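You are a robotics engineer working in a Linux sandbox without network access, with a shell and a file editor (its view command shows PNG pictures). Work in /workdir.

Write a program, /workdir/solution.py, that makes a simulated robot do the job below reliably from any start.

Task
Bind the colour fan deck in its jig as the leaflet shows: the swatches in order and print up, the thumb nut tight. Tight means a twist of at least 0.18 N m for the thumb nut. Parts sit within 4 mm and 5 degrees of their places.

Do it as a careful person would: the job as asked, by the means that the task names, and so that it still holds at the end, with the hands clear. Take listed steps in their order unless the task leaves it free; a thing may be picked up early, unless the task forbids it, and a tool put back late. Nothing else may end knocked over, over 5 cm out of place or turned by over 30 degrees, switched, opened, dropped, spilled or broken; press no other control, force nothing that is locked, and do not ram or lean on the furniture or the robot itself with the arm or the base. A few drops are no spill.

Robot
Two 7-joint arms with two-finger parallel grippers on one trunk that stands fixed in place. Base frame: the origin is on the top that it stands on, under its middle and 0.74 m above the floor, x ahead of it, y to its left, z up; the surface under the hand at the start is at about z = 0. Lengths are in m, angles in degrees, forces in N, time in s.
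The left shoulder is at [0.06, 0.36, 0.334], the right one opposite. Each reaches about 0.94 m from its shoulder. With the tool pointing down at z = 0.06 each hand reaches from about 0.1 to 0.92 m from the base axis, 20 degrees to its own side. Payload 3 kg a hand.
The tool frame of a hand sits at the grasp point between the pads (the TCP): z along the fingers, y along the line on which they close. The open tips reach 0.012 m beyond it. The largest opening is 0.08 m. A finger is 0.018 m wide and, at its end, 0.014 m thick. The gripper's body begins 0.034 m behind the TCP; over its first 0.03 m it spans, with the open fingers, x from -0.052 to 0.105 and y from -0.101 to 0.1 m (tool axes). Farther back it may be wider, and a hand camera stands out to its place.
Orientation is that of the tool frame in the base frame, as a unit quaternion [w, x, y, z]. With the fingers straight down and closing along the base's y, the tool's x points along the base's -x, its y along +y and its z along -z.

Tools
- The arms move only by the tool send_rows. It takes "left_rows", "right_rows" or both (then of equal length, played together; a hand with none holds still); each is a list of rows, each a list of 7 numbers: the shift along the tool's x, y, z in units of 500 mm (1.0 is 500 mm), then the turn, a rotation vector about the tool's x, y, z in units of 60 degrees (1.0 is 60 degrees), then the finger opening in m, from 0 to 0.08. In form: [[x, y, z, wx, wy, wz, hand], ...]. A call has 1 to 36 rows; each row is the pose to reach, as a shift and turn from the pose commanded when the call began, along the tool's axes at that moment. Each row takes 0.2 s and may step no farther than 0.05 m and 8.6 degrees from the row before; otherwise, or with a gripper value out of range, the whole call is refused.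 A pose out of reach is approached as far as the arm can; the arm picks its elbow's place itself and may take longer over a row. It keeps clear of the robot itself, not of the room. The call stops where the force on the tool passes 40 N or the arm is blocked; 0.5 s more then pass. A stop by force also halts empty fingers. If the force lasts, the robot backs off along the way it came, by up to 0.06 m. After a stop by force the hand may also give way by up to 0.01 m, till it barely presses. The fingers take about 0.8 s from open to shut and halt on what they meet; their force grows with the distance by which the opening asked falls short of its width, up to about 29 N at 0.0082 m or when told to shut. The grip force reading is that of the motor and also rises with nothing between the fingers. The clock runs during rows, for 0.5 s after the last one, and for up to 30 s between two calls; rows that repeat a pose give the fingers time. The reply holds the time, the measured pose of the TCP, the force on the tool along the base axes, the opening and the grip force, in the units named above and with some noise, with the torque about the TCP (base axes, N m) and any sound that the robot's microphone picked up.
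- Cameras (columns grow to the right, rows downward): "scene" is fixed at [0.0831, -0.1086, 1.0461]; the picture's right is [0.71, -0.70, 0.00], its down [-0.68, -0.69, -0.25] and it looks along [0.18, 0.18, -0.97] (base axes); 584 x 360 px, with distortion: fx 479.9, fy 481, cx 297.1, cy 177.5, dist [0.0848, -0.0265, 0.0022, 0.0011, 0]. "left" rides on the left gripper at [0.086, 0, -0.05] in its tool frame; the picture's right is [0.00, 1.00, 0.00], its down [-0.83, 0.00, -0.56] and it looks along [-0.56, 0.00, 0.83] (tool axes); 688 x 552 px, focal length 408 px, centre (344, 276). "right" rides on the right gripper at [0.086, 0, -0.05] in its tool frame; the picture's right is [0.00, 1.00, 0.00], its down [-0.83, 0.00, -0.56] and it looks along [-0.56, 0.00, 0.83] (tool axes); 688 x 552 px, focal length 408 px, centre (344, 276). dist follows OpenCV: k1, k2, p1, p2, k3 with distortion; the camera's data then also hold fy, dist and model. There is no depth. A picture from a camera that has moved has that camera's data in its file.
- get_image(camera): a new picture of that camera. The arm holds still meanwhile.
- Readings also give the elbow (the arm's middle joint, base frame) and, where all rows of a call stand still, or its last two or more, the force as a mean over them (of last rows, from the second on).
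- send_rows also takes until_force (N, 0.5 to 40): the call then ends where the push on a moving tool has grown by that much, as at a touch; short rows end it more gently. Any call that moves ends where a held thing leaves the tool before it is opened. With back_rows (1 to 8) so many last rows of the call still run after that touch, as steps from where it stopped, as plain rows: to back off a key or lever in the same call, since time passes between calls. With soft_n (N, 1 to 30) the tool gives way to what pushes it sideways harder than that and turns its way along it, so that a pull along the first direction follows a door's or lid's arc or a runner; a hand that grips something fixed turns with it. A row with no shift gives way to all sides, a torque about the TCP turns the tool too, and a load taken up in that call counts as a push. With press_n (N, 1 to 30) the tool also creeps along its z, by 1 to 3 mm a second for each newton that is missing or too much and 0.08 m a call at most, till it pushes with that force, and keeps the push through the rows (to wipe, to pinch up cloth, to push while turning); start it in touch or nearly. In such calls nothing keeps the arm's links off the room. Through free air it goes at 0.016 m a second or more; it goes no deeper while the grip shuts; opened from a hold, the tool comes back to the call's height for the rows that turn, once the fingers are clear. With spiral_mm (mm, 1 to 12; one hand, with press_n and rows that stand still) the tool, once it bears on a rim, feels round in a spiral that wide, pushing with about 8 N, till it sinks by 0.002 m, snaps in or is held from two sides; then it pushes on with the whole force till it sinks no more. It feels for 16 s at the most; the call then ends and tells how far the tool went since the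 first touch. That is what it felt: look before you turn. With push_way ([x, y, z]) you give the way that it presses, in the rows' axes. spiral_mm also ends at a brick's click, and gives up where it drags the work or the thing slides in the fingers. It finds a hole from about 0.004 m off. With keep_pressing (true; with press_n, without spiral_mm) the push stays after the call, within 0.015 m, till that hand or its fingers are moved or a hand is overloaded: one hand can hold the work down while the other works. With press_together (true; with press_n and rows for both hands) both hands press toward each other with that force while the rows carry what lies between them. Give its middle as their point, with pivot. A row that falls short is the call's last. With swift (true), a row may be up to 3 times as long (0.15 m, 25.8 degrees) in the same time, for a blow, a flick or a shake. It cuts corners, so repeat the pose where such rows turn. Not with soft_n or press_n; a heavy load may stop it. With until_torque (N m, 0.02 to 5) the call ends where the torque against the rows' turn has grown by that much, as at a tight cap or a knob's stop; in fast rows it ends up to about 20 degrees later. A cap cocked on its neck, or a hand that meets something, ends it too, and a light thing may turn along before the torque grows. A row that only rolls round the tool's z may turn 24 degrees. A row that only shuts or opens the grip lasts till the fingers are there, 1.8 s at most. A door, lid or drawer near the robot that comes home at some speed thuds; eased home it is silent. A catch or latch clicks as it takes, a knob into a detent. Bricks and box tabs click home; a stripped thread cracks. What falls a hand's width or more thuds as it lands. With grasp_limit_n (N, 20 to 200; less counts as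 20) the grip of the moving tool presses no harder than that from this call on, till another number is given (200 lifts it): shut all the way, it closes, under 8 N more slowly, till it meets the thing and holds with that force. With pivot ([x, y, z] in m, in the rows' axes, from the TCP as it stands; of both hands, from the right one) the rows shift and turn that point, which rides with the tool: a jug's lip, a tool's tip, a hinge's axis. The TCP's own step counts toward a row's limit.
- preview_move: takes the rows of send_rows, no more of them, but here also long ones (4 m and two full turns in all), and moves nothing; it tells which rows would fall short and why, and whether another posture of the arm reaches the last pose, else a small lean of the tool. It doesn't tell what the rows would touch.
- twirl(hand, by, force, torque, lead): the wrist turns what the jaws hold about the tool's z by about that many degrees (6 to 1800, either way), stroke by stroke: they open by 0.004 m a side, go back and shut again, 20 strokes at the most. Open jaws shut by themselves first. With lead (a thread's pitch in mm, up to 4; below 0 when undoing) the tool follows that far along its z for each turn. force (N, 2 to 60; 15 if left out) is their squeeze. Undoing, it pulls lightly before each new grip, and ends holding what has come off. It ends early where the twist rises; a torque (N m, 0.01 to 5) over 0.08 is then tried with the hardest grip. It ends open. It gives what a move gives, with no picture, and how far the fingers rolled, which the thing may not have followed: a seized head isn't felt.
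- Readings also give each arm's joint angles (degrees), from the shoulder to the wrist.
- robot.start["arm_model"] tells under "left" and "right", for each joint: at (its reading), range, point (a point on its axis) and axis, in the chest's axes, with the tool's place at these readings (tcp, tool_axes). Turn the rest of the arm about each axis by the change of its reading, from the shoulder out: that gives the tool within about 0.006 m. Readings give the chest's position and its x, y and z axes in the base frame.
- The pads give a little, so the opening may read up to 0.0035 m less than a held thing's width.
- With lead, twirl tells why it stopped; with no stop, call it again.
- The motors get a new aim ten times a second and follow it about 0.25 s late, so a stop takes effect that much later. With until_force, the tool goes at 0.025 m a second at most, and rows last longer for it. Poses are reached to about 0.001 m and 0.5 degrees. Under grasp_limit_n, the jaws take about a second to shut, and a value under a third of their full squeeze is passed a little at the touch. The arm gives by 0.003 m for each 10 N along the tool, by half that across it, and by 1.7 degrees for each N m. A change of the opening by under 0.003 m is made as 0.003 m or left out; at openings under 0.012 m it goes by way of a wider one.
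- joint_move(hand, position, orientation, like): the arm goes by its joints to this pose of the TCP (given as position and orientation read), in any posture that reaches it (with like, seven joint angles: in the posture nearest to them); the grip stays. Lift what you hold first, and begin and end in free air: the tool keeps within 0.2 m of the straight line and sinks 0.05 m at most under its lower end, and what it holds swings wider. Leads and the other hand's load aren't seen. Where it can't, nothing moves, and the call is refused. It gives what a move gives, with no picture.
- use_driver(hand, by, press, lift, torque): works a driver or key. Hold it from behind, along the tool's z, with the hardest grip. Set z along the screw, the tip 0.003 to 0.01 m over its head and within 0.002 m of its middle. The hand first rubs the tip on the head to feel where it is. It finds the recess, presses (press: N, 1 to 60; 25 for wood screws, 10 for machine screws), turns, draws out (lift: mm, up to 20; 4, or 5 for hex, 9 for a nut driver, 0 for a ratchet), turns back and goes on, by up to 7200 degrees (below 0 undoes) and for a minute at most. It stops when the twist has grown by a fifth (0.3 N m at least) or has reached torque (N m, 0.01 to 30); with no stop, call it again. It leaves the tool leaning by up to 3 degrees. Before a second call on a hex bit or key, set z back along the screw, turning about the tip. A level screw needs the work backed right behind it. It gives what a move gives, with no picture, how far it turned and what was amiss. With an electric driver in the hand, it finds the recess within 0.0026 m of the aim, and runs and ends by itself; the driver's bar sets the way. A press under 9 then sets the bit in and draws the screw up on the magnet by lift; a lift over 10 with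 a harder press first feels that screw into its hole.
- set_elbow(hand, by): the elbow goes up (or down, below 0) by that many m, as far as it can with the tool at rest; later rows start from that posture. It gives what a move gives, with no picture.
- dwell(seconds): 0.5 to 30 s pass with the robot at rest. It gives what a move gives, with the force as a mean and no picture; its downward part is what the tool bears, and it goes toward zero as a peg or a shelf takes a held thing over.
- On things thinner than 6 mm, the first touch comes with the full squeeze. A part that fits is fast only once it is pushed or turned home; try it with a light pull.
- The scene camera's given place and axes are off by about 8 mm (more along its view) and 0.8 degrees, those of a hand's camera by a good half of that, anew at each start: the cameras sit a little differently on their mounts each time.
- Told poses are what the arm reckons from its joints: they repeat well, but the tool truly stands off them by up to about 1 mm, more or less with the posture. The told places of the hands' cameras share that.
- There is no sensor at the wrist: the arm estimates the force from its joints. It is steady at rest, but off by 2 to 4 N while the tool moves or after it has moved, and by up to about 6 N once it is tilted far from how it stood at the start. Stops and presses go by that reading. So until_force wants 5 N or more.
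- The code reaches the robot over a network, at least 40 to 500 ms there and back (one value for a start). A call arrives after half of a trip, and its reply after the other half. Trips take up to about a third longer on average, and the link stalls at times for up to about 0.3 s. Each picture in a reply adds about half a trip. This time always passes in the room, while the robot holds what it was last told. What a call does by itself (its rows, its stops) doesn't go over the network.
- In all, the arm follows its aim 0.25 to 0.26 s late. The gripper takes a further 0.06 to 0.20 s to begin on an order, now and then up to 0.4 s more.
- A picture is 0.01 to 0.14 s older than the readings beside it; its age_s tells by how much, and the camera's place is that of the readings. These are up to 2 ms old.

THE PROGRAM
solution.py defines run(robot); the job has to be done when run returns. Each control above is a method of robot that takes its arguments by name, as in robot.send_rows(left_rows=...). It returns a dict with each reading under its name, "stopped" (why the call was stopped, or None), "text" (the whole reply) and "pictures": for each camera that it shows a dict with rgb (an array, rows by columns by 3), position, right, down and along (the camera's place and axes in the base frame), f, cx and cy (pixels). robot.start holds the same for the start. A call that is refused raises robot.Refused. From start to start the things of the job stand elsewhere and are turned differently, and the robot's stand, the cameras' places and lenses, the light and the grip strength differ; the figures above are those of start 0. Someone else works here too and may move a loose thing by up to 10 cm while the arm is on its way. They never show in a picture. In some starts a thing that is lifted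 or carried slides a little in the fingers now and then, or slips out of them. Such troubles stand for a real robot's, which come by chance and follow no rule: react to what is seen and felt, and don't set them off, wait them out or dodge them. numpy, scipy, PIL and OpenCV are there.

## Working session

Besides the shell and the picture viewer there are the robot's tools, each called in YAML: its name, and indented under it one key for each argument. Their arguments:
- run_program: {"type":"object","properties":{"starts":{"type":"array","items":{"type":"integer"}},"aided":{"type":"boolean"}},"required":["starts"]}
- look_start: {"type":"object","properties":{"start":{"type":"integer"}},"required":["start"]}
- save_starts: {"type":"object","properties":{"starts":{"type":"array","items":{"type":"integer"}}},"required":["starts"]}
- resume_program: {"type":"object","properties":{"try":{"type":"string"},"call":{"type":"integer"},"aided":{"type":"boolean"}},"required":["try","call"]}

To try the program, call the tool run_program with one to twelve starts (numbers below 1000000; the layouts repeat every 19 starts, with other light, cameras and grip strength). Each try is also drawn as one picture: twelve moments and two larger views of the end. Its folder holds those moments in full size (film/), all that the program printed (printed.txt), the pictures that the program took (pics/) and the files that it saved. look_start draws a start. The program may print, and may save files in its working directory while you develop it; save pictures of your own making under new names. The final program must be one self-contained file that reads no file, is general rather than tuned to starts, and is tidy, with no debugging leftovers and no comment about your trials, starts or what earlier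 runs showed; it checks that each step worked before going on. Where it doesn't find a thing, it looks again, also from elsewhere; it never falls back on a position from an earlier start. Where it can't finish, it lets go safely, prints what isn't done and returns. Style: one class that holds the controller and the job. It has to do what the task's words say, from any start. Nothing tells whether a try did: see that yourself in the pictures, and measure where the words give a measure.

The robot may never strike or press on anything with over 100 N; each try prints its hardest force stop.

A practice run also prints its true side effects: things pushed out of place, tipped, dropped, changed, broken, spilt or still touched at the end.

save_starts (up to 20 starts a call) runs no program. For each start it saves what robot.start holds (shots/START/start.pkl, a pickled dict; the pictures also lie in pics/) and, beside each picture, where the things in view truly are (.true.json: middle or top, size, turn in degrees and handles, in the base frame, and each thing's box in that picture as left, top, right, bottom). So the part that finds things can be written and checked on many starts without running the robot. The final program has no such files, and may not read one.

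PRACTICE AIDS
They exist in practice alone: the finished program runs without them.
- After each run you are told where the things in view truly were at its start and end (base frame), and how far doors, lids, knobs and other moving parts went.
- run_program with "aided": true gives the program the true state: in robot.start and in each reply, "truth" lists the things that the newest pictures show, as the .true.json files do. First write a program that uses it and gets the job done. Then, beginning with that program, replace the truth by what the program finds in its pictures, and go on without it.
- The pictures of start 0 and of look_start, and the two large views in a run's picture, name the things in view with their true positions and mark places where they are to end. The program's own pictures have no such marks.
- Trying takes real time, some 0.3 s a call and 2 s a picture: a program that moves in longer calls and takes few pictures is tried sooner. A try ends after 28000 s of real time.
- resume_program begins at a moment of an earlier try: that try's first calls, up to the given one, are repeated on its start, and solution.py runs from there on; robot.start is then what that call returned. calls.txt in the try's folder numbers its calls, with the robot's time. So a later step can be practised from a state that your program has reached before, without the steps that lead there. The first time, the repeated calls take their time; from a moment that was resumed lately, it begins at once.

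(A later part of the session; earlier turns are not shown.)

```bash
cd /workdir/dev; sed -n 1,520p main.py
```

```text
"""Binds the colour fan deck in its jig: back cover, swatches, front cover, collar, thumb nut.

Poses are 4 x 4 matrices. A part's frame sits on its top face at the middle of its hole (or at
the foot of its post), z up out of the print, x toward the far end. The jig's frame sits on the
table under its middle, x pointing away from the label.
"""
from contextlib import suppress
from functools import cache
from itertools import islice, product
from types import SimpleNamespace

import cv2
import numpy as np
from numpy.linalg import inv, norm
from scipy import ndimage
from scipy.optimize import least_squares, linprog
from scipy.spatial.transform import Rotation

HANDS = ("left", "right")

# The parts in the leaflet's order: name, shape and colour (in a light that shows the table as WOOD).
PARTS = (
    ("back cover", "cover", (72, 69, 67)),
    ("purple swatch", "strip", (110, 72, 128)),
    ("blue swatch", "strip", (76, 92, 167)),
    ("teal swatch", "strip", (53, 130, 125)),
    ("green swatch", "strip", (106, 168, 80)),
    ("yellow swatch", "strip", (228, 188, 54)),
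    ("orange swatch", "strip", (207, 109, 49)),
    ("red swatch", "strip", (207, 74, 67)),
    ("pink swatch", "strip", (209, 130, 148)),
    ("front cover", "strip", (244, 230, 214)),
    ("spacer collar", "collar", (140, 135, 128)),
    ("thumb nut", "nut", (150, 105, 30)),
)
WOOD = np.array([160.0, 125.0, 90.0])
JIG_COLOUR = (100, 72, 52)

# Sizes in m.
NEAR_END, FAR_END, HALF_WIDTH = -0.015, 0.110, 0.020
MIDDLE = (NEAR_END + FAR_END) / 2
PLATE = (NEAR_END, FAR_END, -HALF_WIDTH, HALF_WIDTH)
POST_LENGTH, POST_WIDTH = 0.057, 0.008
THICKNESS = {"cover": 0.004, "strip": 0.004, "collar": 0.009, "nut": 0.013}
BALANCE = {"cover": 0.025, "strip": MIDDLE, "collar": 0.0, "nut": 0.0}
RINGS = {"collar": (0.0045, 0.0095), "nut": (0.0042, 0.0131)}
PRINT_BOX = (0.072, 0.103, -0.014, 0.014)
POST_CORNERS = tuple(product((-0.0045, 0.0045), (-0.0045, 0.0045), (0, POST_LENGTH)))
JIG_BOX = (-0.084, 0.084, -0.039, 0.039)
JIG_BED = (-0.0625, 0.0625, -0.014, 0.014)
JIG_LABEL = (-0.0835, -0.0745, -0.0222, 0.0222)
JIG_SCREWS = tuple(product((-0.076, 0.076), (-0.031, 0.031)))
JIG_PINS = ((-0.048, 0.025, 0.028), (-0.048, -0.025, 0.028), (-0.0675, 0, 0.028),
            (0.0675, 0, 0.028), (0.045, 0.0255, 0.067), (0.045, -0.0255, 0.067))
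JIG_BASE_TOP, JIG_BED_TOP, SCREW_TOP, SCREW_RADIUS = 0.008, 0.018, 0.009, 0.0032
POST_TOP = JIG_BED_TOP + THICKNESS["cover"] + POST_LENGTH
BOARD_BOX = (-0.135, 0.135, -0.112, 0.112)
BOARD_RIBS = tuple((x - 0.005, x + 0.005, *BOARD_BOX[2:]) for x in (-0.118, -0.042, 0.042, 0.118))
BOARD_SLOTS = tuple(product((-0.08, 0.08), (-0.075, 0, 0.075), [0]))
BOARD_TOP, RIB_TOP, SWATCH_TOP = 0.005, 0.014, 0.018
FINGERTIP = 0.012
ARM_FOOT = ((0.122, 0.09), (0.11, 0.16), (0.063, 0.334))

WORKSPACE = (-0.02, 0.69, -0.66, 0.90)
CELL, GRAIN = 0.005, 0.00125
NEAREST_LEAFLET, LEAFLET_SLOPE, LEAFLET_TOP = 0.455, 0.58, 0.27
POT_TOP, ARCH_TOP = 0.053, 0.089
BLOCKED, REGRASP = 4.0, 6.0
CARRY_HEIGHT, PARKED_ABOVE = 0.112, 0.6
SWING_ROOM = 0.045
THREAD_PITCH, THREAD_LEAD_IN = 1.25, 0.0045
PROOF_TWIST, SNUG_TWIST, LAST_TWIST = 0.25, 0.3, 0.38
READY, PARKED = (25.0, -20, 0, 130, 0, 70, 0), (-20.0, -25, 0, 70, 0, 110, 0)

# Offsets (mm) at which a part is offered to the post in turn; the camera is least sure along its own side.
PROBES = ((0, 0), (1.4, 0), (-1.4, 0), (0, 0), (2.8, 0), (-2.8, 0),
          *product((0.7, -0.7, 2.1, -2.1), (1.2, -1.2)), (4, 0), (-4, 0), (0, 2.4), (0, -2.4))

# How far a pose may be from its guess: mm along and degrees about its own axes.
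FLAT = (30, 30, 0.1, 0.1, 0.1, 20)
UNTILTED = (30, 30, 10, 0.02, 0.02, 20)
LOOSE = (30, 30, 10, 8, 8, 20)
FIXED = (3, 3, 0.05, 0.02, 0.02, 0.5)
ON_POST = (1, 1, 3, 0.3, 0.3, 0.01)


class Setback(Exception):
    """A step did not work; the part has to be found and taken again."""


class OutOfReach(Setback):
    """An arm does not get to a pose; nothing has been disturbed."""


def frame(at=(0, 0, 0), yaw=0.0, pitch=0.0, roll=0.0):
    pose = np.eye(4)
    pose[:3, :3] = Rotation.from_euler("ZYX", [yaw, pitch, roll], degrees=True).as_matrix()
    pose[:3, 3] = at
    return pose


def downward(at, yaw=0.0, lean=0.0):
    """A tool pose with the fingers down and the camera on the -x side; lean < 0 raises the camera."""
    return frame(at, yaw, 180 - lean)


def nudge(change):
    """The small motion given as mm along and degrees about three axes."""
    pose = np.eye(4)
    pose[:3, :3] = cv2.Rodrigues(np.radians(change[3:]))[0]
    pose[:3, 3] = np.divide(change[:3], 1000)
    return pose


def overturned(pose):
    """A plate's pose with its faces swapped."""
    return pose @ frame((0, 0, -THICKNESS["strip"]), roll=180)


def raised(pose, by):
    return frame((0, 0, by)) @ pose


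def carry(pose, points):
    return np.asarray(points) @ pose[:3, :3].T + pose[:3, 3]


def yaw_of(pose):
    return np.degrees(np.arctan2(pose[1, 0], pose[0, 0]))


def tilt_of(pose):
    return np.degrees(np.arccos(np.clip(pose[2, 2], -1, 1)))


def gap(first, second):
    """Distance (m) and angle (degrees) between two poses."""
    step = inv(first) @ second
    return norm(step[:3, 3]), np.degrees(Rotation.from_matrix(step[:3, :3]).magnitude())


def alike(pose, others):
    """How much each of the other tool poses resembles this one: 0, 1 (but for the roll) or 3."""
    steps = inv(pose) @ others
    return ((norm(steps[:, :3, 3], axis=1) < 0.012) & (steps[:, 2, 2] > 0.98)) * (1 + 2 * (steps[:, 0, 0] > 0.95))


def patch(box, z, rows, columns):
    """A grid of points on a level rectangle."""
    return np.array(list(product(np.linspace(*box[:2], rows), np.linspace(*box[2:], columns), [z])))


def spokes(count):
    angle = np.arange(count) * 2 * np.pi / count
    return np.c_[np.cos(angle), np.sin(angle), np.zeros(count)]


def within(x, y, box, margin=0.0):
    return (x > box[0] - margin) & (x < box[1] + margin) & (y > box[2] - margin) & (y < box[3] + margin)


def best_of(scored):
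    return max(scored, key=lambda item: item[1])


def hue_gap(rgb, colour):
    """How far colours are apart, whatever their brightness."""
    rgb, colour = np.asarray(rgb, np.float32) + 1, np.asarray(colour, np.float32) + 1
    return norm(rgb / rgb.sum(-1, keepdims=True) - colour / colour.sum(), axis=-1)


class FanDeckBinder:
    """Controls the two arms and does the job."""

    def __init__(self, robot):
        self.robot = robot
        self.reading = robot.start
        self.arm = {hand: {key: np.array(value) for key, value in robot.start["arm_model"][hand].items()}
                    for hand in HANDS}
        self.aim = {hand: self.tool(hand) for hand in HANDS}
        self.opening = dict.fromkeys(HANDS, 0.08)
        self.held = dict.fromkeys(HANDS)
        self.mount = {hand: inv(self.tool(hand)) @ self.told_camera(robot.start["pictures"][hand])
                      for hand in HANDS}
        self.mount_error = {hand: np.eye(4) for hand in HANDS}
        self.gain = dict.fromkeys(HANDS)
        self.parts = [SimpleNamespace(name=name, shape=shape, colour=colour, pose=None, in_hand=None, grasp=None,
                                      taken_from=None, tried=[], misses=0, lettering=0.06, done=False)
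                      for name, shape, colour in PARTS]
        self.jig = SimpleNamespace(name="jig", shape="jig", colour=JIG_COLOUR, pose=None, done=True)
        self.jig_seen_by = {}
        self.post = np.array([-MIDDLE, 0.0])
        self.boards = []
        self.barred = {hand: [] for hand in HANDS}
        self.cramped = dict.fromkeys(HANDS, 0)
        self.clutter = None
        self.frontier = np.full(round((WORKSPACE[3] - WORKSPACE[2]) / CELL), NEAREST_LEAFLET)
        self.random = np.random.default_rng(0)

    # ------------------------------------------------------------------ kinematics

    def chain(self, hand, angles):
        """Joint points, joint axes and tool poses for rows of joint angles."""
        arm = self.arm[hand]
        turn = np.tile(np.eye(3), (len(angles), 1, 1))
        shift = np.tile(self.reading["chest position"], (len(angles), 1))
        points, axes = [], []
        for axis, point, angle in zip(arm["axis"], arm["point"], np.radians(angles - arm["at"]).T):
            cross = np.cross(np.eye(3), axis / norm(axis))
            points.append(turn @ point + shift)
            axes.append(turn @ axis)
            angle = angle[:, None, None]
            turn = turn @ (np.eye(3) + np.sin(angle) * cross + (1 - np.cos(angle)) * (cross @ cross))
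            shift = points[-1] - turn @ point
        tools = np.tile(np.eye(4), (len(angles), 1, 1))
        tools[:, :3, :3] = turn @ Rotation.from_matrix(arm["tool_axes"].T).as_matrix()
        tools[:, :3, 3] = turn @ arm["tcp"] + shift
        return np.stack(points, 1), np.stack(axes, 1), tools

    def solve(self, hand, goals, angles, rounds):
        """Joint angles that reach the goals from the given ones, and whether each does."""
        low, high = self.arm[hand]["range"].T + [[1], [-1]]
        for _ in range(rounds):
            points, axes, tools = self.chain(hand, angles)
            twist = Rotation.from_matrix(goals[:, :3, :3] @ tools[:, :3, :3].mT).as_rotvec()
            miss = np.c_[goals[:, :3, 3] - tools[:, :3, 3], 0.25 * twist]
            jacobian = np.concatenate([np.cross(axes, tools[:, None, :3, 3] - points), 0.25 * axes], 2)
            ease = np.clip(np.minimum(angles - low, high - angles) / 12, 0.05, 1)[..., None]
            step = ease * jacobian @ np.linalg.solve(
                jacobian.mT @ (ease * jacobian) + 1e-4 * np.eye(6), miss[..., None])
            step = np.degrees(step[..., 0])
            angles = np.clip(angles + step / np.maximum(1, abs(step).max(1, keepdims=True) / 25), low, high)
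        return angles, norm(miss, axis=1) < 5e-4

    def balls(self, hand, angles):
        """The arm as balls: middles and radii; 0-1 are the shoulder, 9 and on the wrist and hand."""
        points, axes, tools = self.chain(hand, angles)
        shoulder, upper, elbow, wrist = (points[:, i] for i in (0, 2, 3, 4))
        forearm = wrist + axes[:, 4] * ((elbow - wrist) * axes[:, 4]).sum(1, keepdims=True)
        balls = [(shoulder + side * axes[:, 1], 0.075) for side in (-0.065, 0.065)]
        balls += [(shoulder + part * (upper - shoulder), 0.06) for part in (0.4, 0.7)]
        balls += [(elbow + side * axes[:, 3], 0.065) for side in (-0.05, 0.05)]
        balls += [(forearm + part * (wrist - forearm), 0.06) for part in (0.25, 0.5, 0.75)]
        balls += [(wrist + side * axes[:, 5], 0.045) for side in (-0.06, 0.02)]
        on_tool = [((0, 0, z), 0.046) for z in (-0.13, -0.18, -0.23)]
        on_tool += [((0, y, -0.065), 0.03) for y in (-0.075, 0.075)]
        on_tool += [((0, 0, -0.08), 0.053), ((0.092, 0, -0.058), 0.02), ((0, 0, 0), FINGERTIP)]
        part = self.held[hand]
        if part is not None:
            on_tool += [(corner, 0.001) for corner in carry(part.in_hand, self.corners(part))]
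        balls += [(tools[:, :3, :3] @ np.array(at) + tools[:, :3, 3], radius) for at, radius in on_tool]
        return np.stack([ball[0] for ball in balls], 1), np.array([ball[1] for ball in balls])

    def clearances(self, hand, angles, other_angles=None):
        """For each posture, the room to the robot itself, above the work and before the leaflets."""
        middles, radii = self.balls(hand, angles)
        x, y, z = np.moveaxis(middles, 2, 0)

        def column(at_x, at_y, radius, top):
            return np.hypot(np.maximum(np.hypot(x - at_x, y - at_y) - radius, 0), np.maximum(z - top, 0)) - radii

        room = [column(0.02 - 0.24 * z, 0, 0.035, np.inf), column(-0.01, 0, 0.06, 0.125)]
        for arm, size in product(self.arm.values(), ARM_FOOT):
            room.append(column(*arm["point"][0, :2], *size)[:, 7:])
        others = [(middles[:, :3], radii[:3], 9)]
        if other_angles is not None:
            others.append((*self.balls(self.other(hand), other_angles[None]), 0))
        for centres, sizes, first in others:
            apart = norm(middles[:, first:, None] - centres[:, None], axis=3)
            room.append((apart - sizes).min(2) - radii[first:])
        aside = np.arange(-6, 7) * 0.015
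        front = (self.free_up_to(y[..., None] + aside) + (LEAFLET_SLOPE * z - x)[..., None]) * 0.86
        front = np.hypot(np.maximum(front, 0), aside).min(2) + np.minimum(front[..., 6], 0)
        ahead = np.minimum(front, WORKSPACE[1] - x) - radii
        return np.c_[np.concatenate(room, 1).min(1), (z - radii).min(1) - 0.092, ahead.min(1)]

    def free_up_to(self, y):
        """The x at which the leaflets, which lean away from the robot, stand on the table."""
        return self.frontier[np.clip(np.int32((y - WORKSPACE[2]) / CELL), 0, len(self.frontier) - 1)]

    def postures(self, hand, lows, highs):
        """For pairs of a low and a high tool pose: the best posture at the high one, and its cost."""
        inward = 1 if hand == "right" else -1
        away = np.array(lows)[:, :2, 3] - self.arm[hand]["point"][0, :2]
        seeds = np.array([(-0.6 * swing, 10 - 0.4 * abs(swing), swing, 125, wrist, 45, roll)
                          for swing, wrist in ((0, 0), (60, 40), (-60, -40), (100, 100), (-100, -100))
                          for roll in (-150, -45, 60)])
        angles = np.tile(seeds, (len(lows), 1))
        angles[:, 0] += np.repeat(inward * np.degrees(np.arctan2(away[:, 1], away[:, 0])), len(seeds))
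        low, high = self.arm[hand]["range"].T
        cost = np.zeros(len(angles))
        for goals, rounds, nearest in ((lows, 30, -0.025), (highs, 10, 0.0)):
            before = angles
            angles, reached = self.solve(hand, np.repeat(goals, len(seeds), 0), angles, rounds)
            spare = np.minimum(np.minimum(angles - low, high - angles).min(1), angles[:, 3] - 30)
            room, _, ahead = self.clearances(hand, angles).T
            cost = np.maximum(cost, np.where(reached & (room > -0.015) & (ahead > nearest), 0, np.inf)
                              + np.maximum(0.015 - ahead, 0) / 0.015
                              + (np.maximum(16 - spare, 0) / 8) ** 2
                              + (np.maximum(0.025 - room, 0) / 0.015) ** 2
                              + (abs(angles[:, 2]) + abs(angles[:, 4])) / 120)
        cost += np.maximum(abs(angles - before).max(1) - 35, 0) / 10
        best = cost.reshape(len(lows), -1).argmin(1) + np.arange(len(lows)) * len(seeds)
        return angles[best], cost[best] + sum(2 * alike(pose, lows) for pose in self.barred[hand])

    # ---------------------------------------------------------------------- motion

    @staticmethod
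    def other(hand):
        return HANDS[1 - HANDS.index(hand)]

    def tool(self, hand):
        pose = frame(self.reading[hand + "_position"])
        pose[:3, :3] = Rotation.from_quat(self.reading[hand + "_orientation"], scalar_first=True).as_matrix()
        return pose

    def joints(self, hand):
        return np.array(self.reading[hand + "_joint angles"])

    def holds(self, hand, grasp):
        return abs(self.reading[hand + "_opening"] - grasp.width) < min(0.004, 0.8 * grasp.width)

    def check_hold(self, hand):
        part = self.held[hand]
        if part is None:
            return
        part.pose = self.tool(hand) @ part.in_hand
        if not self.holds(hand, part.grasp):
            self.held[hand] = None
            raise Setback(f"the {part.name} is not between the fingers")

    def row(self, hand, pose):
        step = inv(self.aim[hand]) @ pose
        turn = Rotation.from_matrix(step[:3, :3]).as_rotvec(degrees=True)
        return np.r_[step[:3, 3] / 0.5, turn / 60]

    def in_reach(self, hand, *poses):
        rows = [[*self.row(hand, pose).tolist(), self.opening[hand]] for pose in poses]
        return "fall short" not in self.robot.preview_move(**{hand + "_rows": rows})["text"]

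    def move(self, hand, goal, stride=0.03, rest=1, **options):
        """Moves the tool in a straight line. Returns False where something stopped it."""
        start, whole = self.aim[hand], self.row(hand, goal)
        length, angle = gap(start, goal)
        count = int(np.clip(np.ceil(max(length / stride, angle / 8)), 1, 36 - rest))
        shares = np.minimum(np.arange(1, count + rest + 1) / count, 1)
        rows = [[*(whole * share).tolist(), self.opening[hand]] for share in shares]
        self.reading = self.robot.send_rows(**{hand + "_rows": rows}, **options)
        self.aim[hand] = goal
        if self.reading["stopped"] and length > 1e-4:
            share = (self.tool(hand) - start)[:3, 3] @ (goal - start)[:3, 3] / length ** 2
            self.aim[hand] = start @ nudge(whole * share * np.repeat([500, 60], 3))
        off, turned = gap(self.aim[hand], self.tool(hand))
        if off > 0.004 or turned > 2:
            self.aim[hand] = self.tool(hand)
        self.check_hold(hand)
        return not self.reading["stopped"] and off <= 0.004

    def settle(self, hand, goal):
        """Moves the tool and takes out what it is left short."""
        self.move(hand, goal, 0.015, rest=2)
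        for _ in range(3):
            miss = (goal - self.tool(hand))[:3, 3]
            if norm(miss) < 0.0011:
                break
            self.aim[hand] = frame(-0.5 * miss) @ self.aim[hand]
            self.move(hand, goal, rest=2)

    def set_fingers(self, hand, opening):
        self.opening[hand] = float(opening)
        self.move(hand, self.aim[hand], rest=3)

    def let_go(self, hand):
        self.held[hand] = None
        self.set_fingers(hand, min(self.reading[hand + "_opening"] + 0.013, 0.08))

    def rise(self, hand):
        """Lifts the hand and what it holds straight up until they are above the work."""
        lack = -self.clearances(hand, self.joints(hand)[None])[0, 1]
        if lack > 0:
            self.move(hand, raised(self.aim[hand], lack + 0.01), 0.02)

    def find_way(self, hand, goal):
        """Postures that lead to the goal clear of the robot, the work, the leaflets and the wall."""
        start, beside = self.joints(hand), self.joints(self.other(hand))
        needed = np.minimum(self.clearances(hand, np.array([start, goal]), beside).min(0), (SWING_ROOM, 0.004, 0.035))
        shares = np.linspace(0, 1, 16)[:, None]
        low, high = self.arm[hand]["range"].T
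        best = (np.inf, None)
        for spread, count in ((0, 1), (8, 80), (20, 200), (45, 500)):
            vias = start + (goal - start) * self.random.uniform(0.25, 0.75, (count, 1, 1))
            vias = np.clip(vias + self.random.normal(0, spread, (count, 1, 7)), low + 1, high - 1)
            ways = np.concatenate([start + (vias - start) * shares, vias + (goal - vias) * shares], 1)
            room = self.clearances(hand, ways.reshape(-1, 7), beside).reshape(count, -1, 3)
            lack = np.maximum(needed - 0.004 - room.min(1), 0).max(1)
            pick = np.argmin(1e6 * lack + norm(np.diff(ways, axis=1), axis=2).sum(1))
            if lack[pick] < best[0]:
                best = (lack[pick], [vias[pick, 0], goal] if spread else [goal])
            if best[0] == 0:
                break
        if best[0] > 0.008:
            raise OutOfReach(f"there is no clear way for the {hand} arm")
        return best[1]

    def swing(self, hand, goal):
        """Turns the joints evenly to a posture, in pieces that are nearly straight."""
        start = self.joints(hand)
        way = self.chain(hand, np.linspace(start, goal, 9))[2][:, :3, 3]
        bulge = norm(way - np.linspace(way[0], way[-1], 9), axis=1).max()
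        pieces = 1 + int(max(abs(goal - start)[:6].max() / 70, np.sqrt(bulge / 0.1)))
        for angles in np.linspace(start, goal, pieces + 1)[1:]:
            before, pose = self.tool(hand), self.chain(hand, angles[None])[2][0]
            quaternion = Rotation.from_matrix(pose[:3, :3]).as_quat(scalar_first=True)
            self.reading = self.robot.joint_move(hand=hand, position=pose[:3, 3].tolist(),
                                                 orientation=quaternion.tolist(), like=angles.tolist())
            arrived = not self.reading["stopped"] and gap(pose, self.tool(hand))[0] < 0.006
            self.aim[hand] = pose if arrived else self.tool(hand)
            self.check_hold(hand)
            if self.reading["stopped"]:
                back = (before - self.aim[hand])[:3, 3]
                self.move(hand, frame(back * 0.04 / max(norm(back), 0.04)) @ self.aim[hand], 0.005)
                raise Setback(f"the {hand} arm was stopped on its way")

    def roomy(self, hand, angles, wanted):
        """The nearest posture toward the table's middle that leaves the wanted room for a swing."""
        pose = self.chain(hand, angles[None])[2][0]
        if pose[2, 3] > PARKED_ABOVE:
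            return angles
        goals = np.array([frame(share * (0.4 - pose[0, 3], -pose[1, 3], 0)) @ pose
                          for share in np.linspace(0, 0.6, 9)[:, None]])
        options, reached = self.solve(hand, goals, np.tile(angles, (len(goals), 1)), 15)
        room, _, ahead = self.clearances(hand, options, self.joints(self.other(hand))).T
        return options[np.argmax(np.minimum(room, wanted) + (reached & (ahead >= min(ahead[0], 0))))]

    def glide(self, hand, angles):
        """Moves the tool straight to where a posture has it."""
        pose = self.chain(hand, angles[None])[2][0]
        if gap(pose, self.tool(hand))[0] > 0.008 and not self.move(hand, pose, 0.02):
            raise OutOfReach(f"the {hand} arm stops short")

    def travel(self, hand, goal):
        """Takes the arm through free air to a posture, if need be by way of its ready one."""
        if abs(goal - self.joints(hand)).max() < 1:
            return
        self.rise(hand)
        for room, yielding, stops in ((SWING_ROOM, [hand], [goal]), (2 * SWING_ROOM, HANDS, [goal]),
                                      (1.5 * SWING_ROOM, [], [np.array(READY), goal])):
            for arm in yielding:
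                with suppress(OutOfReach):
                    self.glide(arm, self.roomy(arm, self.joints(arm), room))
            with suppress(self.robot.Refused, OutOfReach):
                for stop in stops:
                    for corner in self.find_way(hand, self.roomy(hand, stop, room)):
                        self.swing(hand, corner)
                break
        else:
            raise OutOfReach(f"the {hand} arm finds no way")
        self.glide(hand, goal)

    def park(self, hand, beside=None):
        """Raises an arm out of the way, turned aside where the other arm's posture needs that."""
        now = self.joints(hand)
        options = np.array([(turn, *PARKED[1:]) for turn in (PARKED[0], 0, -45, 20, -70, 40)])
        if abs(now - PARKED)[1:].max() < 15:
            options = np.r_[[now], options]
        room = self.clearances(hand, options, beside)[:, 0]
        self.travel(hand, options[np.argmax(room > min(room.max() - 0.004, SWING_ROOM))])

    def go_above(self, hand, lows, highs, penalties=0.0):
        """Goes to the easiest of the high poses from which its low one is in reach; returns which."""
        angles, cost = self.postures(hand, lows, highs)
        cost = cost + penalties + abs(angles - self.joints(hand)).max(1) / 300
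        for pick in np.argsort(cost)[:min(4, np.isfinite(cost).sum())]:
            with suppress(OutOfReach):
                self.park(self.other(hand), angles[pick])
                self.travel(hand, angles[pick])
                if lows is highs or self.in_reach(hand, highs[pick], lows[pick]):
                    return pick
            self.barred[hand].append(lows[pick])
        raise OutOfReach(f"the {hand} arm does not reach")

    # ---------------------------------------------------------------------- cameras

    @staticmethod
    def told_camera(picture):
        pose = frame(picture["position"])
        pose[:3, :3] = Rotation.from_matrix(np.c_[picture["right"], picture["down"], picture["along"]]).as_matrix()
        return pose

    def camera(self, view):
        return view.told @ self.mount_error[view.hand]

    def project(self, view, points, camera=None):
        local = carry(inv(self.camera(view) if camera is None else camera), points)
        return local[..., :2] / np.maximum(local[..., 2:], 0.005) * view.focal + view.centre

    @staticmethod
    def sample(image, pixels):
        values = cv2.remap(image, np.float32(pixels).reshape(len(pixels), -1, 2), None, cv2.INTER_LINEAR)
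        return values.reshape(pixels.shape[:-1] + image.shape[2:])

    def blot(self, mask, view, points, border=7):
        """Clears the mask where the body with these corners is seen."""
        pixels = np.clip(self.project(view, points), -9000, 9000)
        hull = cv2.convexHull(np.int32(pixels.round()))
        cv2.fillConvexPoly(mask, hull, 0)
        cv2.polylines(mask, [hull], True, 0, border)

    def look(self, hand):
        """Takes a picture, balanced so that the table has the colour WOOD."""
        picture = self.robot.get_image(camera=hand)["pictures"][hand]
        told = self.told_camera(picture)
        view = SimpleNamespace(hand=hand, told=told, tool=told @ inv(self.mount[hand]), focal=picture["f"],
                               centre=np.array([picture["cx"], picture["cy"]]), rgb=np.float32(picture["rgb"]),
                               opening=self.reading[hand + "_opening"])
        view.clear = np.zeros(view.rgb.shape[:2], np.float32)
        view.clear[5:-5, 5:-5] = 1
        for side in (-1, 1):
            finger = [(x, side * (view.opening / 2 + y), z) for x in (-0.0105, 0.0105)
                      for y, z in ((0, 0.008), (0.015, 0.008), (0, -0.034), (0.03, -0.034))]
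```

```bash
cd /workdir/dev; sed -n 520,1010p main.py
```

```text
                      for y, z in ((0, 0.008), (0.015, 0.008), (0, -0.034), (0.03, -0.034))]
            self.blot(view.clear, view, carry(view.tool, finger))
        if self.gain[hand] is None:
            seen = view.rgb[::4, ::4].reshape(-1, 3)
            wood = WOOD
            for tolerance in (0.06, 0.03, 0.02):
                wood = np.median(seen[hue_gap(seen, wood) < tolerance], 0)
            self.gain[hand] = np.float32(WOOD / wood)
        view.rgb *= self.gain[hand]
        return view

    def look_at(self, hand, point, distance, yaws=(0,), leans=(-34,)):
        """Takes a picture of a point from whichever of the given sides is easiest."""
        poses = [downward((0, 0, 0), yaw, lean) for lean in leans for yaw in yaws]
        poses = [frame(point - carry(pose @ self.mount[hand], (0, -0.1 * distance, distance))) @ pose
                 for pose in poses]
        self.go_above(hand, poses, poses)
        if self.held[hand] is None:
            self.opening[hand] = 0.08
        self.move(hand, self.aim[hand])
        return self.look(hand)

    def open_table(self, view):
        """The mask of what the picture shows clear of the leaflets, whose paper and drawings look like parts."""
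        if self.clutter is None:
            return view.clear
        camera, hidden = self.camera(view), False
        pixels = np.indices(view.clear.shape)[::-1, ::4, ::4].transpose(1, 2, 0) + 1.5
        rays = (pixels - view.centre) / view.focal @ camera[:3, :2].T + camera[:3, 2]
        slant = np.moveaxis(rays[..., :2] / np.maximum(-rays[..., 2:], 0.01), 2, 0)
        for z in np.linspace(0, min(camera[2, 3], LEAFLET_TOP), 16):
            x, y = camera[:2, 3, None, None] + slant * (camera[2, 3] - z)
            hidden |= x > self.free_up_to(y) + LEAFLET_SLOPE * z
        return view.clear * cv2.resize(np.float32(~hidden), view.clear.shape[::-1])

    def top_view(self, view, z, step, box=WORKSPACE):
        """The picture laid onto a level plane: colours, where they are valid, and the points."""
        x, y = np.meshgrid(np.arange(*box[:2], step), np.arange(*box[2:], step), indexing="ij")
        points = np.stack([x, y, np.full_like(x, z)], -1)
        pixels = self.project(view, points)
        valid = self.sample(view.clear, pixels) > 0.99
        crop = (ndimage.find_objects(np.uint8(valid)) or [np.s_[:2, :2]])[0]
        return self.sample(cv2.GaussianBlur(view.rgb, (0, 0), 0.8), pixels[crop]), valid[crop], points[crop]

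    # ----------------------------------------------------------------- fitting poses

    @staticmethod
    def corners(thing):
        if thing.shape == "jig":
            return np.array(list(product(JIG_BOX[:2], JIG_BOX[2:], (0, JIG_BED_TOP))))
        if thing.shape in RINGS:
            rim = spokes(8) * RINGS[thing.shape][1]
            return np.r_[rim, rim - (0, 0, THICKNESS[thing.shape])]
        return np.array(list(product((NEAR_END, FAR_END), (-HALF_WIDTH, HALF_WIDTH), (-THICKNESS["strip"], 0))))

    @staticmethod
    def outline(shape, eye):
        """A shape as seen from the eye: edge points, directions out of its face, points on the face."""
        def rectangle(box, top, bottom, out):
            for axis, end in product((0, 1), (0, 1)):
                normal = np.eye(3)[axis] * (2 * end - 1)
                first, last = box[2 - 2 * axis:4 - 2 * axis]
                points = np.empty((int(np.clip((last - first) / 0.002, 6, 32)), 3))
                points[:, axis] = box[2 * axis + end]
                points[:, 1 - axis] = np.linspace(first + 0.002, last - 0.002, len(points))
                points[:, 2] = bottom if (eye - points[0])[axis] * normal[axis] > 0 else top
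                yield points, np.tile(out * normal, (len(points), 1))

        def circle(middle, radius, out, count):
            return middle + radius * spokes(count), out * spokes(count)

        if shape == "jig":
            edges = [circle((x, y, SCREW_TOP), SCREW_RADIUS, -1, 12) for x, y in JIG_SCREWS]
            edges += rectangle(JIG_LABEL, JIG_BASE_TOP, JIG_BASE_TOP, -1)
            face = patch((-0.068, 0.068, -0.034, 0.034), JIG_BASE_TOP, 30, 2)
        elif shape in RINGS:
            inner, outer = RINGS[shape]
            edges = [circle(0, inner, -1, 32), circle(0, outer, 1, 32)]
            face = spokes(24) * (inner + outer) / 2
        else:
            near, far = (0, -THICKNESS[shape])[::1 if eye[2] > 0 else -1]
            edges = list(rectangle(PLATE, near, far, 1))
            face = patch((NEAR_END + 0.004, FAR_END - 0.004, -0.016, 0.016), near, 24, 5)
        return np.concatenate([edge[0] for edge in edges]), np.concatenate([edge[1] for edge in edges]), face

    def visible(self, thing, pose, view):
        """Where in the picture nothing known stands before a thing in this pose."""
        mask = view.clear.copy()
        held = self.held[view.hand]
        if held is not None and held is not thing:
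            self.blot(mask, view, carry(view.tool @ held.in_hand, self.corners(held)))
        if thing.shape == "jig":
            for part in self.parts:
                if part is not held and part.pose is not None and (part.done or part.shape == "cover"):
                    self.blot(mask, view, carry(part.pose, self.corners(part)))
        elif thing is not held and self.on_post(thing, pose) and pose[2, 3] < POST_TOP:
            post = carry(self.parts[0].pose, POST_CORNERS)
            self.blot(mask, view, np.maximum(post, (-1, -1, pose[2, 3])), 1)
        return mask

    def find_edges(self, thing, pose, view, mask, reach):
        """Looks across each expected edge for the place where the face's colour ends."""
        points, outward, face = self.outline(thing.shape, (inv(pose) @ self.camera(view))[:3, 3])
        face = self.project(view, carry(pose, face))
        face = face[self.sample(mask, face) > 0.99]
        pixels = self.project(view, carry(pose, points))
        shown = self.sample(mask, pixels) > 0.99
        if len(face) < 4 or not shown.any():
            return None
        points, outward, pixels = points[shown], outward[shown], pixels[shown]
        along = self.project(view, carry(pose, points + 1e-4 * np.cross(outward, (0, 0, 1)))) - pixels
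        along /= norm(along, axis=1, keepdims=True)
        across = along[:, ::-1] * (1, -1)
        out = self.project(view, carry(pose, points + 1e-4 * outward)) - pixels
        across *= np.sign((out * across).sum(1, keepdims=True))

        colours = self.sample(view.rgb, face)
        if thing.shape == "strip":
            colours = colours[hue_gap(colours, thing.colour) < 0.6 * hue_gap(WOOD, thing.colour)]
            if len(colours) < 4:
                return None
        colour = np.median(colours, 0)
        offsets = np.arange(-reach - 5, reach + 5.1, 0.5)
        lines = pixels[:, None] + across[:, None] * offsets[:, None]
        change = np.mean([self.sample(view.rgb, lines + side * along[:, None]) for side in (-1.5, 0, 1.5)], 0) - colour
        if thing.shape == "strip":
            # Shading changes only the brightness, so the side faces count with the top.
            change -= 0.85 * (change @ colour)[..., None] * colour / (colour @ colour)
        change = norm(change, axis=2)
        slope = 2 * ndimage.gaussian_filter1d(change, 2, axis=1, order=1)
        peaks = (slope >= np.roll(slope, 1, 1)) & (slope > np.roll(slope, -1, 1)) & (abs(offsets) <= reach)
        merit = peaks * (self.sample(mask, lines) > 0.99) * slope / (1 + (np.roll(change, 7, 1) / 20) ** 2)
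        merit /= 1 + (offsets / (1.5 * reach)) ** 2
        best, rows = np.clip(merit.argmax(1), 1, len(offsets) - 2), np.arange(len(points))
        before, peak, after = (slope[rows, best + k] for k in (-1, 0, 1))
        offset = offsets[best] + 0.25 * (before - after) / np.minimum(before - 2 * peak + after, -1e-6)
        found = merit[rows, best] > 1.2
        return SimpleNamespace(view=view, points=points[found], across=across[found], expected=len(points),
                               pixels=(pixels + across * offset[:, None])[found])

    def misfit(self, edges, pose, camera=None):
        """How many pixels each found edge lies from where the pose puts it."""
        return ((self.project(edges.view, carry(pose, edges.points), camera) - edges.pixels) * edges.across).sum(1)

    def fit(self, thing, guess, views, spread, reaches=(12, 6, 3), about=None):
        """Fits a thing's edges to pictures. Returns its pose and the share of edges that agree."""
        masks = [self.visible(thing, guess, view) for view in views]
        about, change = guess if about is None else about, np.zeros(6)
        offset = inv(about) @ guess

        def errors(trial):
            pose = about @ nudge(trial) @ offset
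            return np.concatenate([self.misfit(edges, pose) for edges in found] + [trial / spread])

        for reach in reaches:
            found = [self.find_edges(thing, about @ nudge(change) @ offset, view, mask, reach)
                     for view, mask in zip(views, masks)]
            found = [edges for edges in found if edges is not None]
            if sum(len(edges.points) for edges in found) < 16:
                return guess, 0.0
            change = self.minimise(errors, change, reach / 5)
        agreeing = (abs(errors(change)[:-6]) < 1.2).sum()
        return about @ nudge(change) @ offset, agreeing / sum(edges.expected for edges in found)

    @staticmethod
    def minimise(errors, values, scale):
        """Least squares that discounts stray edges; the last errors are one prior for each value."""
        def loss(squares):
            rho = np.array([np.log1p(squares), 1 / (1 + squares), np.zeros_like(squares)])
            rho[0, -len(values):], rho[1, -len(values):] = squares[-len(values):], 1
            return rho

        return least_squares(errors, values, loss=loss, f_scale=scale, max_nfev=20, ftol=1e-4).x

    def calibrate(self, hand):
        """Finds how the camera really sits on the hand, by circling over a swatch on its ribs."""
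        swatches = [part for part in self.parts[1:9] if part.pose is not None]
        foot = self.arm[hand]["point"][0, :2]
        swatches.sort(key=lambda part: abs(norm(self.middle(part)[:2] - foot) - 0.52)
                      + abs(self.middle(part)[0] - 0.32))
        for part in swatches[:4]:
            stations = [downward(self.middle(part) + (0, y, z), yaw) for y, z, yaw in
                        ((0, 0.2, 0), (0, 0.095, -80), (0.05, 0.095, 0), (-0.05, 0.095, 0), (0, 0.095, 80))]
            try:
                self.go_above(hand, stations[2:3], stations[:1])
            except Setback:
                continue
            views = []
            for station in stations:
                if self.in_reach(hand, station):
                    self.move(hand, station, rest=2)
                    views.append(self.look(hand))
            if len(views) >= 4 and self.fit_mount(part, views):
                return
            self.mount_error[hand] = np.eye(4)
        raise Setback(f"the {hand} camera could not be calibrated")

    def fit_mount(self, part, views):
        """Fits the camera's seat and a level swatch together. Returns whether the pictures agree."""
        guess = self.fit(part, self.spot(part, views[0])[0], views[:1], FLAT)[0]
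        guess = frame((*guess[:2, 3], SWATCH_TOP), yaw_of(guess))
        values, spread = np.zeros(12), (4, 4, 4, 0.5, 0.5, 0.5, 30, 30, 0.05, 0.02, 0.02, 20)

        def errors(trial):
            mount, pose = nudge(trial[:6]), guess @ nudge(trial[6:])
            return np.concatenate([self.misfit(edges, pose, edges.view.told @ mount) for edges in found]
                                  + [trial / spread])

        for reach in (36, 18, 8, 3):
            found = [self.find_edges(part, guess @ nudge(values[6:]), view, view.clear, reach) for view in views]
            found = [edges for edges in found if edges is not None]
            values = self.minimise(errors, values, reach / 5)
            self.mount_error[views[0].hand] = nudge(values[:6])
        return (abs(errors(values)) < 1.2).sum() > 78 * len(views)

    # ---------------------------------------------------------------- finding things

    @staticmethod
    def middle(part):
        return carry(part.pose, (MIDDLE if part.shape in ("strip", "cover") else 0, 0, 0))

    @staticmethod
    def likeness(thing, rgb):
        """From 1 where a colour is the thing's to 0 where it is not."""
        light = rgb.sum(-1) / sum(thing.colour)
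        off = hue_gap(rgb, thing.colour)
        if thing.shape == "jig":
            return np.clip((1.5 - light) / 0.3, 0, 1) * np.clip((0.08 - off) / 0.03, 0, 1)
        if thing.shape == "cover":
            return np.clip((1.6 - light) / 0.4, 0, 1) * np.clip((0.075 - off) / 0.04, 0, 1)
        if thing.shape in RINGS:
            return np.clip(0.5 + (np.minimum(hue_gap(rgb, WOOD), 0.12) - off) / 0.04, 0, 1)
        rivals = [WOOD, JIG_COLOUR] + [colour for _, _, colour in PARTS[1:10] if colour != thing.colour]
        rival = np.min([hue_gap(rgb, colour) for colour in rivals], 0)
        return np.clip(0.5 + (rival - off) / 0.04, 0, 1) * np.clip((light - 0.4) / 0.15, 0, 1)

    @staticmethod
    def match(evidence, points, step, pattern, radius, yaws, allowed=1):
        """Slides and turns a pattern over a map; returns the best pose and its score, 1 at most."""
        axis = np.arange(-int(radius / step), int(radius / step) + 1) * step
        x, y = np.meshgrid(axis, axis, indexing="ij")
        best = (np.eye(4), -np.inf)
        for yaw in yaws:
            cos, sin = np.cos(np.radians(yaw)), np.sin(np.radians(yaw))
            kernel = np.float32(pattern(x * cos + y * sin, y * cos - x * sin))
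            scores = allowed * cv2.filter2D(np.float32(evidence), -1, kernel / abs(kernel).sum(),
                                            borderType=cv2.BORDER_CONSTANT)
            if scores.max() > best[1]:
                best = (frame(points[np.unravel_index(scores.argmax(), scores.shape)], yaw), scores.max())
        return best

    def colours(self, view, pose, points):
        """The colours seen at those of a thing's points that are in view."""
        pixels = self.project(view, carry(pose, points))
        return self.sample(view.rgb, pixels)[self.sample(view.clear, pixels) > 0.99]

    def facing(self, view, pose):
        """The plate's pose with the face toward the camera on top, and how squarely its own top is seen."""
        eye = (inv(pose) @ self.camera(view))[:3, 3] - (MIDDLE, 0, 0)
        return pose if eye[2] > 0 else overturned(pose), eye[2] / norm(eye)

    def lettering(self, view, pose, mask):
        """The contrast of fine strokes where a plate in this pose has its lettering; NaN if out of sight."""
        pose, squareness = self.facing(view, pose)
        pixels = self.project(view, carry(pose, patch(PRINT_BOX, 0, 62, 56))).reshape(62, 56, 2)
        shown = self.sample(mask, pixels) > 0.99
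        if shown.mean() < 0.2 or abs(squareness) < 0.3:
            return np.nan
        light = ndimage.gaussian_filter(np.log(self.sample(view.rgb, pixels).mean(2) + 20), 1)
        return np.percentile(abs(light - ndimage.median_filter(light, (15, 5)))[shown], 85)

    def print_on_top(self, part, pose, views):
        """Whether the pictures agree that the plate's print is where this pose has it."""
        votes = 0.0
        for view in views:
            contrast = self.lettering(view, pose, view.clear)
            if np.isfinite(contrast):
                part.lettering = max(part.lettering, min(contrast, 0.2))
                votes += self.facing(view, pose)[1] * np.sign(contrast - 0.3 * part.lettering)
        return votes >= 0

    def right_way_round(self, part, pose, views):
        """Of a plate's pose and the one turned end for end, the one with the hole or post in place."""
        trials = (pose, pose @ frame((2 * MIDDLE, 0, 0), 180))

        def post(trial, view):
            mask = view.clear.copy()
            for either in trials:
                self.blot(mask, view, carry(either, POST_CORNERS))
            axis = carry(trial, np.linspace((0, 0, 0.02), (0, 0, POST_LENGTH - 0.003), 18))
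            aside = np.cross(trial[:3, 2], axis[0] - self.camera(view)[:3, 3])
            left, middle, right = (self.sample(view.rgb, self.project(view, axis + side * aside / norm(aside)))
                                   for side in (-0.007, 0, 0.007))
            ridge = np.median(np.minimum(norm(middle - left, axis=1), norm(middle - right, axis=1)))
            return np.nan_to_num(self.lettering(view, trial, mask) - 0.1) + min(ridge, 50) / 400

        def hole(trial, view):
            trial = self.facing(view, trial)[0]
            inside, around = (self.colours(view, trial, spokes(16) * radius) for radius in (0.0022, 0.009))
            if len(around) < 16:
                return 0.0
            face = np.median(around, 0)
            return np.percentile(norm(inside - face, axis=1), 25) - np.percentile(norm(around - face, axis=1), 85)

        evidence = post if part.shape == "cover" else hole
        return max(trials, key=lambda trial: sum(evidence(trial, view) for view in views))

    def blobs(self, thing, view, z, shape, box=WORKSPACE):
        """Poses and scores (up to 1) of rectangles in the thing's colour, the likeliest first."""
        rgb, valid, points = self.top_view(view, z, 0.003, box)
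        valid &= self.sample(self.open_table(view), self.project(view, points)) > 0.99
        evidence = (2 * ndimage.grey_closing(self.likeness(thing, rgb), 3) - 1) * valid
        while True:
            pose, score = self.match(evidence, points, 0.003,
                                     lambda x, y: 2.0 * within(x, y, shape) - within(x, y, shape, 0.011),
                                     np.hypot(shape[1], shape[3]) + 0.017, range(-90, 90, 5))
            yield pose, score
            evidence[norm(points - pose[:3, 3], axis=2) < 0.04] = -1

    def spot(self, part, view, box=WORKSPACE):
        """The likeliest rough pose of a plate in one picture, and its score."""
        shape = (NEAR_END - MIDDLE, FAR_END - MIDDLE, -HALF_WIDTH, HALF_WIDTH)
        pose, score = next(self.blobs(part, view, SWATCH_TOP, shape, box))
        return pose @ frame((-MIDDLE, 0, 0)), score

    def spot_jig(self, view):
        """Poses, with scores, of the dark boards that have the jig's screws and label."""
        def fittings(x, y):
            screws = sum(np.hypot(x - a, y - b) < SCREW_RADIUS for a, b in JIG_SCREWS)
            bright, rim = 3.0 * screws + within(x, y, JIG_LABEL), within(x, y, JIG_BOX) & (abs(x) > 0.066)
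            return bright - rim * bright.sum() / rim.sum()

        for pose, score in islice(self.blobs(self.jig, view, JIG_BASE_TOP, JIG_BOX), 3):
            if score < 0.25:
                return
            rgb, valid, points = self.top_view(view, JIG_BASE_TOP, 0.001, self.around(pose[:3, 3], 0.12))
            yaws = [yaw_of(pose) + half + turn for half in (0, 180) for turn in range(-8, 9)]
            pose = self.match(np.minimum(rgb[..., 2], 160) * valid, points, 0.001, fittings, 0.094, yaws,
                              norm(points - pose[:3, 3], axis=2) < 0.025)[0]
            pose, share = best_of(self.fit(self.jig, pose @ frame((0, 0, -JIG_BASE_TOP), half), [view],
                                           (5, 5, 5, 0.1, 0.1, 1), (3, 2)) for half in (0, 180))
            if share > 0.6:
                yield frame((*pose[:2, 3], 0), yaw_of(pose)), share + score

    @staticmethod
    def around(point, radius):
        return point[0] - radius, point[0] + radius, point[1] - radius, point[1] + radius

    def spot_rings(self, part, view, z, box=WORKSPACE):
        """Rough poses of what looks like this ring, with scores: a dark hole in an even, round face."""
        inner, outer = RINGS[part.shape]
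        rgb, valid, points = self.top_view(view, z, 0.001, box)
        light = np.log(rgb.mean(-1) + 10)
        pit = ndimage.gaussian_filter(light, 5) - ndimage.gaussian_filter(light, 2)
        pits = (pit == ndimage.maximum_filter(pit, 9)) & (pit > 0.08) & (ndimage.minimum_filter(valid, 15) > 0)
        found = []
        for point in points[pits & (points[..., 0] < self.free_up_to(points[..., 1]) + 0.04)]:
            hole, face, inside, outside = (self.sample(view.rgb, self.project(view, point + spokes(24) * radius))
                                           for radius in (inner / 3, (inner + outer) / 2, outer - 0.002, outer + 0.003))
            colour = np.median(face, 0)
            depth = 1 - hole.mean() / (np.percentile(face.mean(1), 15) + 1)
            uneven = np.percentile(norm(np.r_[face, inside] - colour, axis=1), 80) / norm(colour + 1)
            rim = np.percentile(hue_gap(outside, colour) + 0.15 * (1 - outside.mean(1) / colour.mean()).clip(0), 25)
            # Glare on the metal washes its hue out.
            strange = (colour.max() < 240) * hue_gap(colour, part.colour) / (hue_gap(colour, WOOD) + 0.01)
            score = np.clip([depth / 0.4, rim / 0.04, 1.5 - uneven / 0.3, 2 - strange], 0, 1).prod()
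            if score > 0.5:
                pose, share = self.fit(part, frame(point), [view], (3, 3, 1, 0.1, 0.1, 0.01), (4, 2))
                if score * share > 0.5:
                    found.append((pose, score * share))
        return found

    def spot_standing(self, part, views, box=WORKSPACE):
        """The likeliest pose of a ring that stands on its rim, and its score (up to 1)."""
        radius, half = RINGS[part.shape][1], THICKNESS[part.shape] / 2
        points = self.top_view(views[0], radius + 0.002, 0.0015, box)[2]
        evidence, allowed = 1, self.terrain(part)(points) < SWATCH_TOP
        for view in views:
            pixels = self.project(view, points)
            evidence *= self.likeness(part, self.sample(cv2.GaussianBlur(view.rgb, (0, 0), 1), pixels))
            allowed &= ndimage.minimum_filter(self.sample(self.open_table(view), pixels), 13) > 0.99

        def pattern(x, y):
            block, far = within(x, y, (-radius, radius, -half, half)), np.hypot(x, y) / radius
            zones = ((block, 1), ((far < 1.4) & ~block, -0.3), (abs(far - 1.8) < 0.4, -3.7))
            return sum(weight * zone / zone.sum() for zone, weight in zones)

        pose, score = self.match(5 * evidence, points, 0.0015, pattern, 2.2 * radius, range(0, 180, 15), allowed)
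        return pose @ frame((0, -half, 0), roll=90), score

    def sightings(self, thing, views):
        """Poses where the pictures show the thing, the most credible first."""
        found = []
        for view in views:
            if thing.shape in RINGS:
                found += self.spot_rings(thing, view, THICKNESS[thing.shape] + 0.002)
                found += self.spot_rings(thing, view, self.seat(thing)[2, 3], self.around(self.jig.pose[:3, 3], 0.08))
                pose, score = self.spot_standing(thing, [view])
                if score > 0.55:
                    found.append((pose, score / 3))
            elif thing.shape == "jig":
                found += self.spot_jig(view)
            else:
                pose, score = self.spot(thing, view)
                if score > 0.35:
                    pose, share = self.fit(thing, pose, [view], FLAT, (8, 4, 3))
                    found.append((self.right_way_round(thing, pose, [view]), score * (0.5 + share)))
        if thing.shape in RINGS:
            found = [(pose, score + 0.3 * sum(other for at, other in found if gap(pose, at)[0] < 0.008))
                     for pose, score in found]
        poses = []
        for pose, score in sorted(found, key=lambda item: -item[1]):
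            if all(gap(pose, kept)[0] > 0.015 for kept in poses):
                poses.append(pose)
        return poses

    def survey(self, shift=0.0):
        """Pictures of the whole table from above."""
        stations = (("right", 0.24, -0.08), ("right", 0.40, -0.36), ("right", 0.42, -0.10),
                    ("left", 0.24, 0.18), ("left", 0.42, 0.16), ("left", 0.36, 0.52))
        views = []
        for hand, x, y in stations:
            with suppress(OutOfReach):
                views.append(self.look_at(hand, np.array([x - shift, y + shift, 0]), 0.46))
        return views

    def note_places(self, views):
        """Notes where the plates and the jig are; the back cover may hide some of the jig."""
        for thing in [part for part in self.parts if part.shape not in RINGS] + [self.jig]:
            thing.pose = next(iter(self.sightings(thing, views)), None)

    def find_boards(self):
        """Places the two drying boards by the rows in which the strips lie on them."""
        strips = [frame(self.middle(part) * (1, 1, 0), yaw_of(part.pose))
                  for part in self.parts if part.shape == "strip" and part.pose is not None]

        def fits(board, strip):
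            return max(0.012 - norm(carry(board, BOARD_SLOTS) - strip[:3, 3], axis=1).min(), 0)

        while strips and len(self.boards) < 2:
            self.boards.append(max((strip @ frame(slot) for strip in strips for slot in BOARD_SLOTS),
                                   key=lambda board: sum(fits(board, strip) for strip in strips)))
            strips = [strip for strip in strips if not fits(self.boards[-1], strip)]

    def map_clutter(self, views):
        """Maps how high things foreign to the job stand: the pots, the dark arch and the leaflets."""
        x, y = np.meshgrid(np.arange(*WORKSPACE[:2], CELL), np.arange(*WORKSPACE[2:], CELL), indexing="ij")

        def carve(masks, heights):
            taken, seen = True, False
            for (view, mask), z in product(zip(views, masks), heights):
                pixels = self.project(view, np.stack([x, y, np.full_like(x, z)], -1))
                valid = self.sample(view.clear, pixels) > 0.99
                taken, seen = taken & (~valid | (self.sample(mask, pixels) > 0.5)), seen | valid
            return taken, seen

        broad, dark = [], []
        for view in views:
            rgb = cv2.GaussianBlur(view.rgb, (0, 0), 1.5)
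            foreign = np.float32(hue_gap(rgb, WOOD) > 0.06)
            for thing in [self.jig] + self.parts:
                if thing.pose is not None:
                    self.blot(foreign, view, carry(thing.pose, self.corners(thing)))
            broad.append(ndimage.grey_closing(ndimage.grey_opening(foreign, 7), 9))
            dark.append(ndimage.grey_dilation(ndimage.grey_opening(foreign * self.likeness(self.parts[0], rgb), 5), 9))
        taken, seen = carve(broad, (0.005, 0.025))
        bulky = ndimage.uniform_filter(np.float32(taken & (x > NEAREST_LEAFLET)), 11) > 0.42
        self.frontier = ndimage.minimum_filter1d(np.where(bulky, x, WORKSPACE[1]).min(0), 7) - 0.012
        bars = np.all(carve(dark, (ARCH_TOP - 0.005,)), 0) & (ndimage.uniform_filter(np.float32(taken), 15) < 0.5)
        heights = np.maximum(POT_TOP * (taken & seen), ARCH_TOP * ndimage.binary_opening(bars, np.ones((1, 18))))
        self.clutter = np.where(x < self.frontier, ndimage.maximum_filter(heights, 3),
                                (x - self.frontier) / LEAFLET_SLOPE)

    def by_handiness(self, point):
        return sorted(HANDS, key=lambda hand: abs(norm(point[:2] - self.arm[hand]["point"][0, :2]) - 0.52))

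    def views_of(self, point, distance, sides, count):
        """That many pictures of a point, from the first sides that the handier arm can look from."""
        for hand in self.by_handiness(point):
            views = []
            for yaws, leans in sides:
                with suppress(OutOfReach):
                    views.append(self.look_at(hand, point, distance, yaws, leans))
                if len(views) == count:
                    return views
        raise OutOfReach("neither camera gets a view")

    def silhouette(self, part, start, views):
        """The pose, however tilted, in which a plate best covers its colour in the pictures."""
        maps = [(2 * ndimage.grey_closing(self.likeness(part, view.rgb), 7) - 1) * self.open_table(view)
                for view in views]
```

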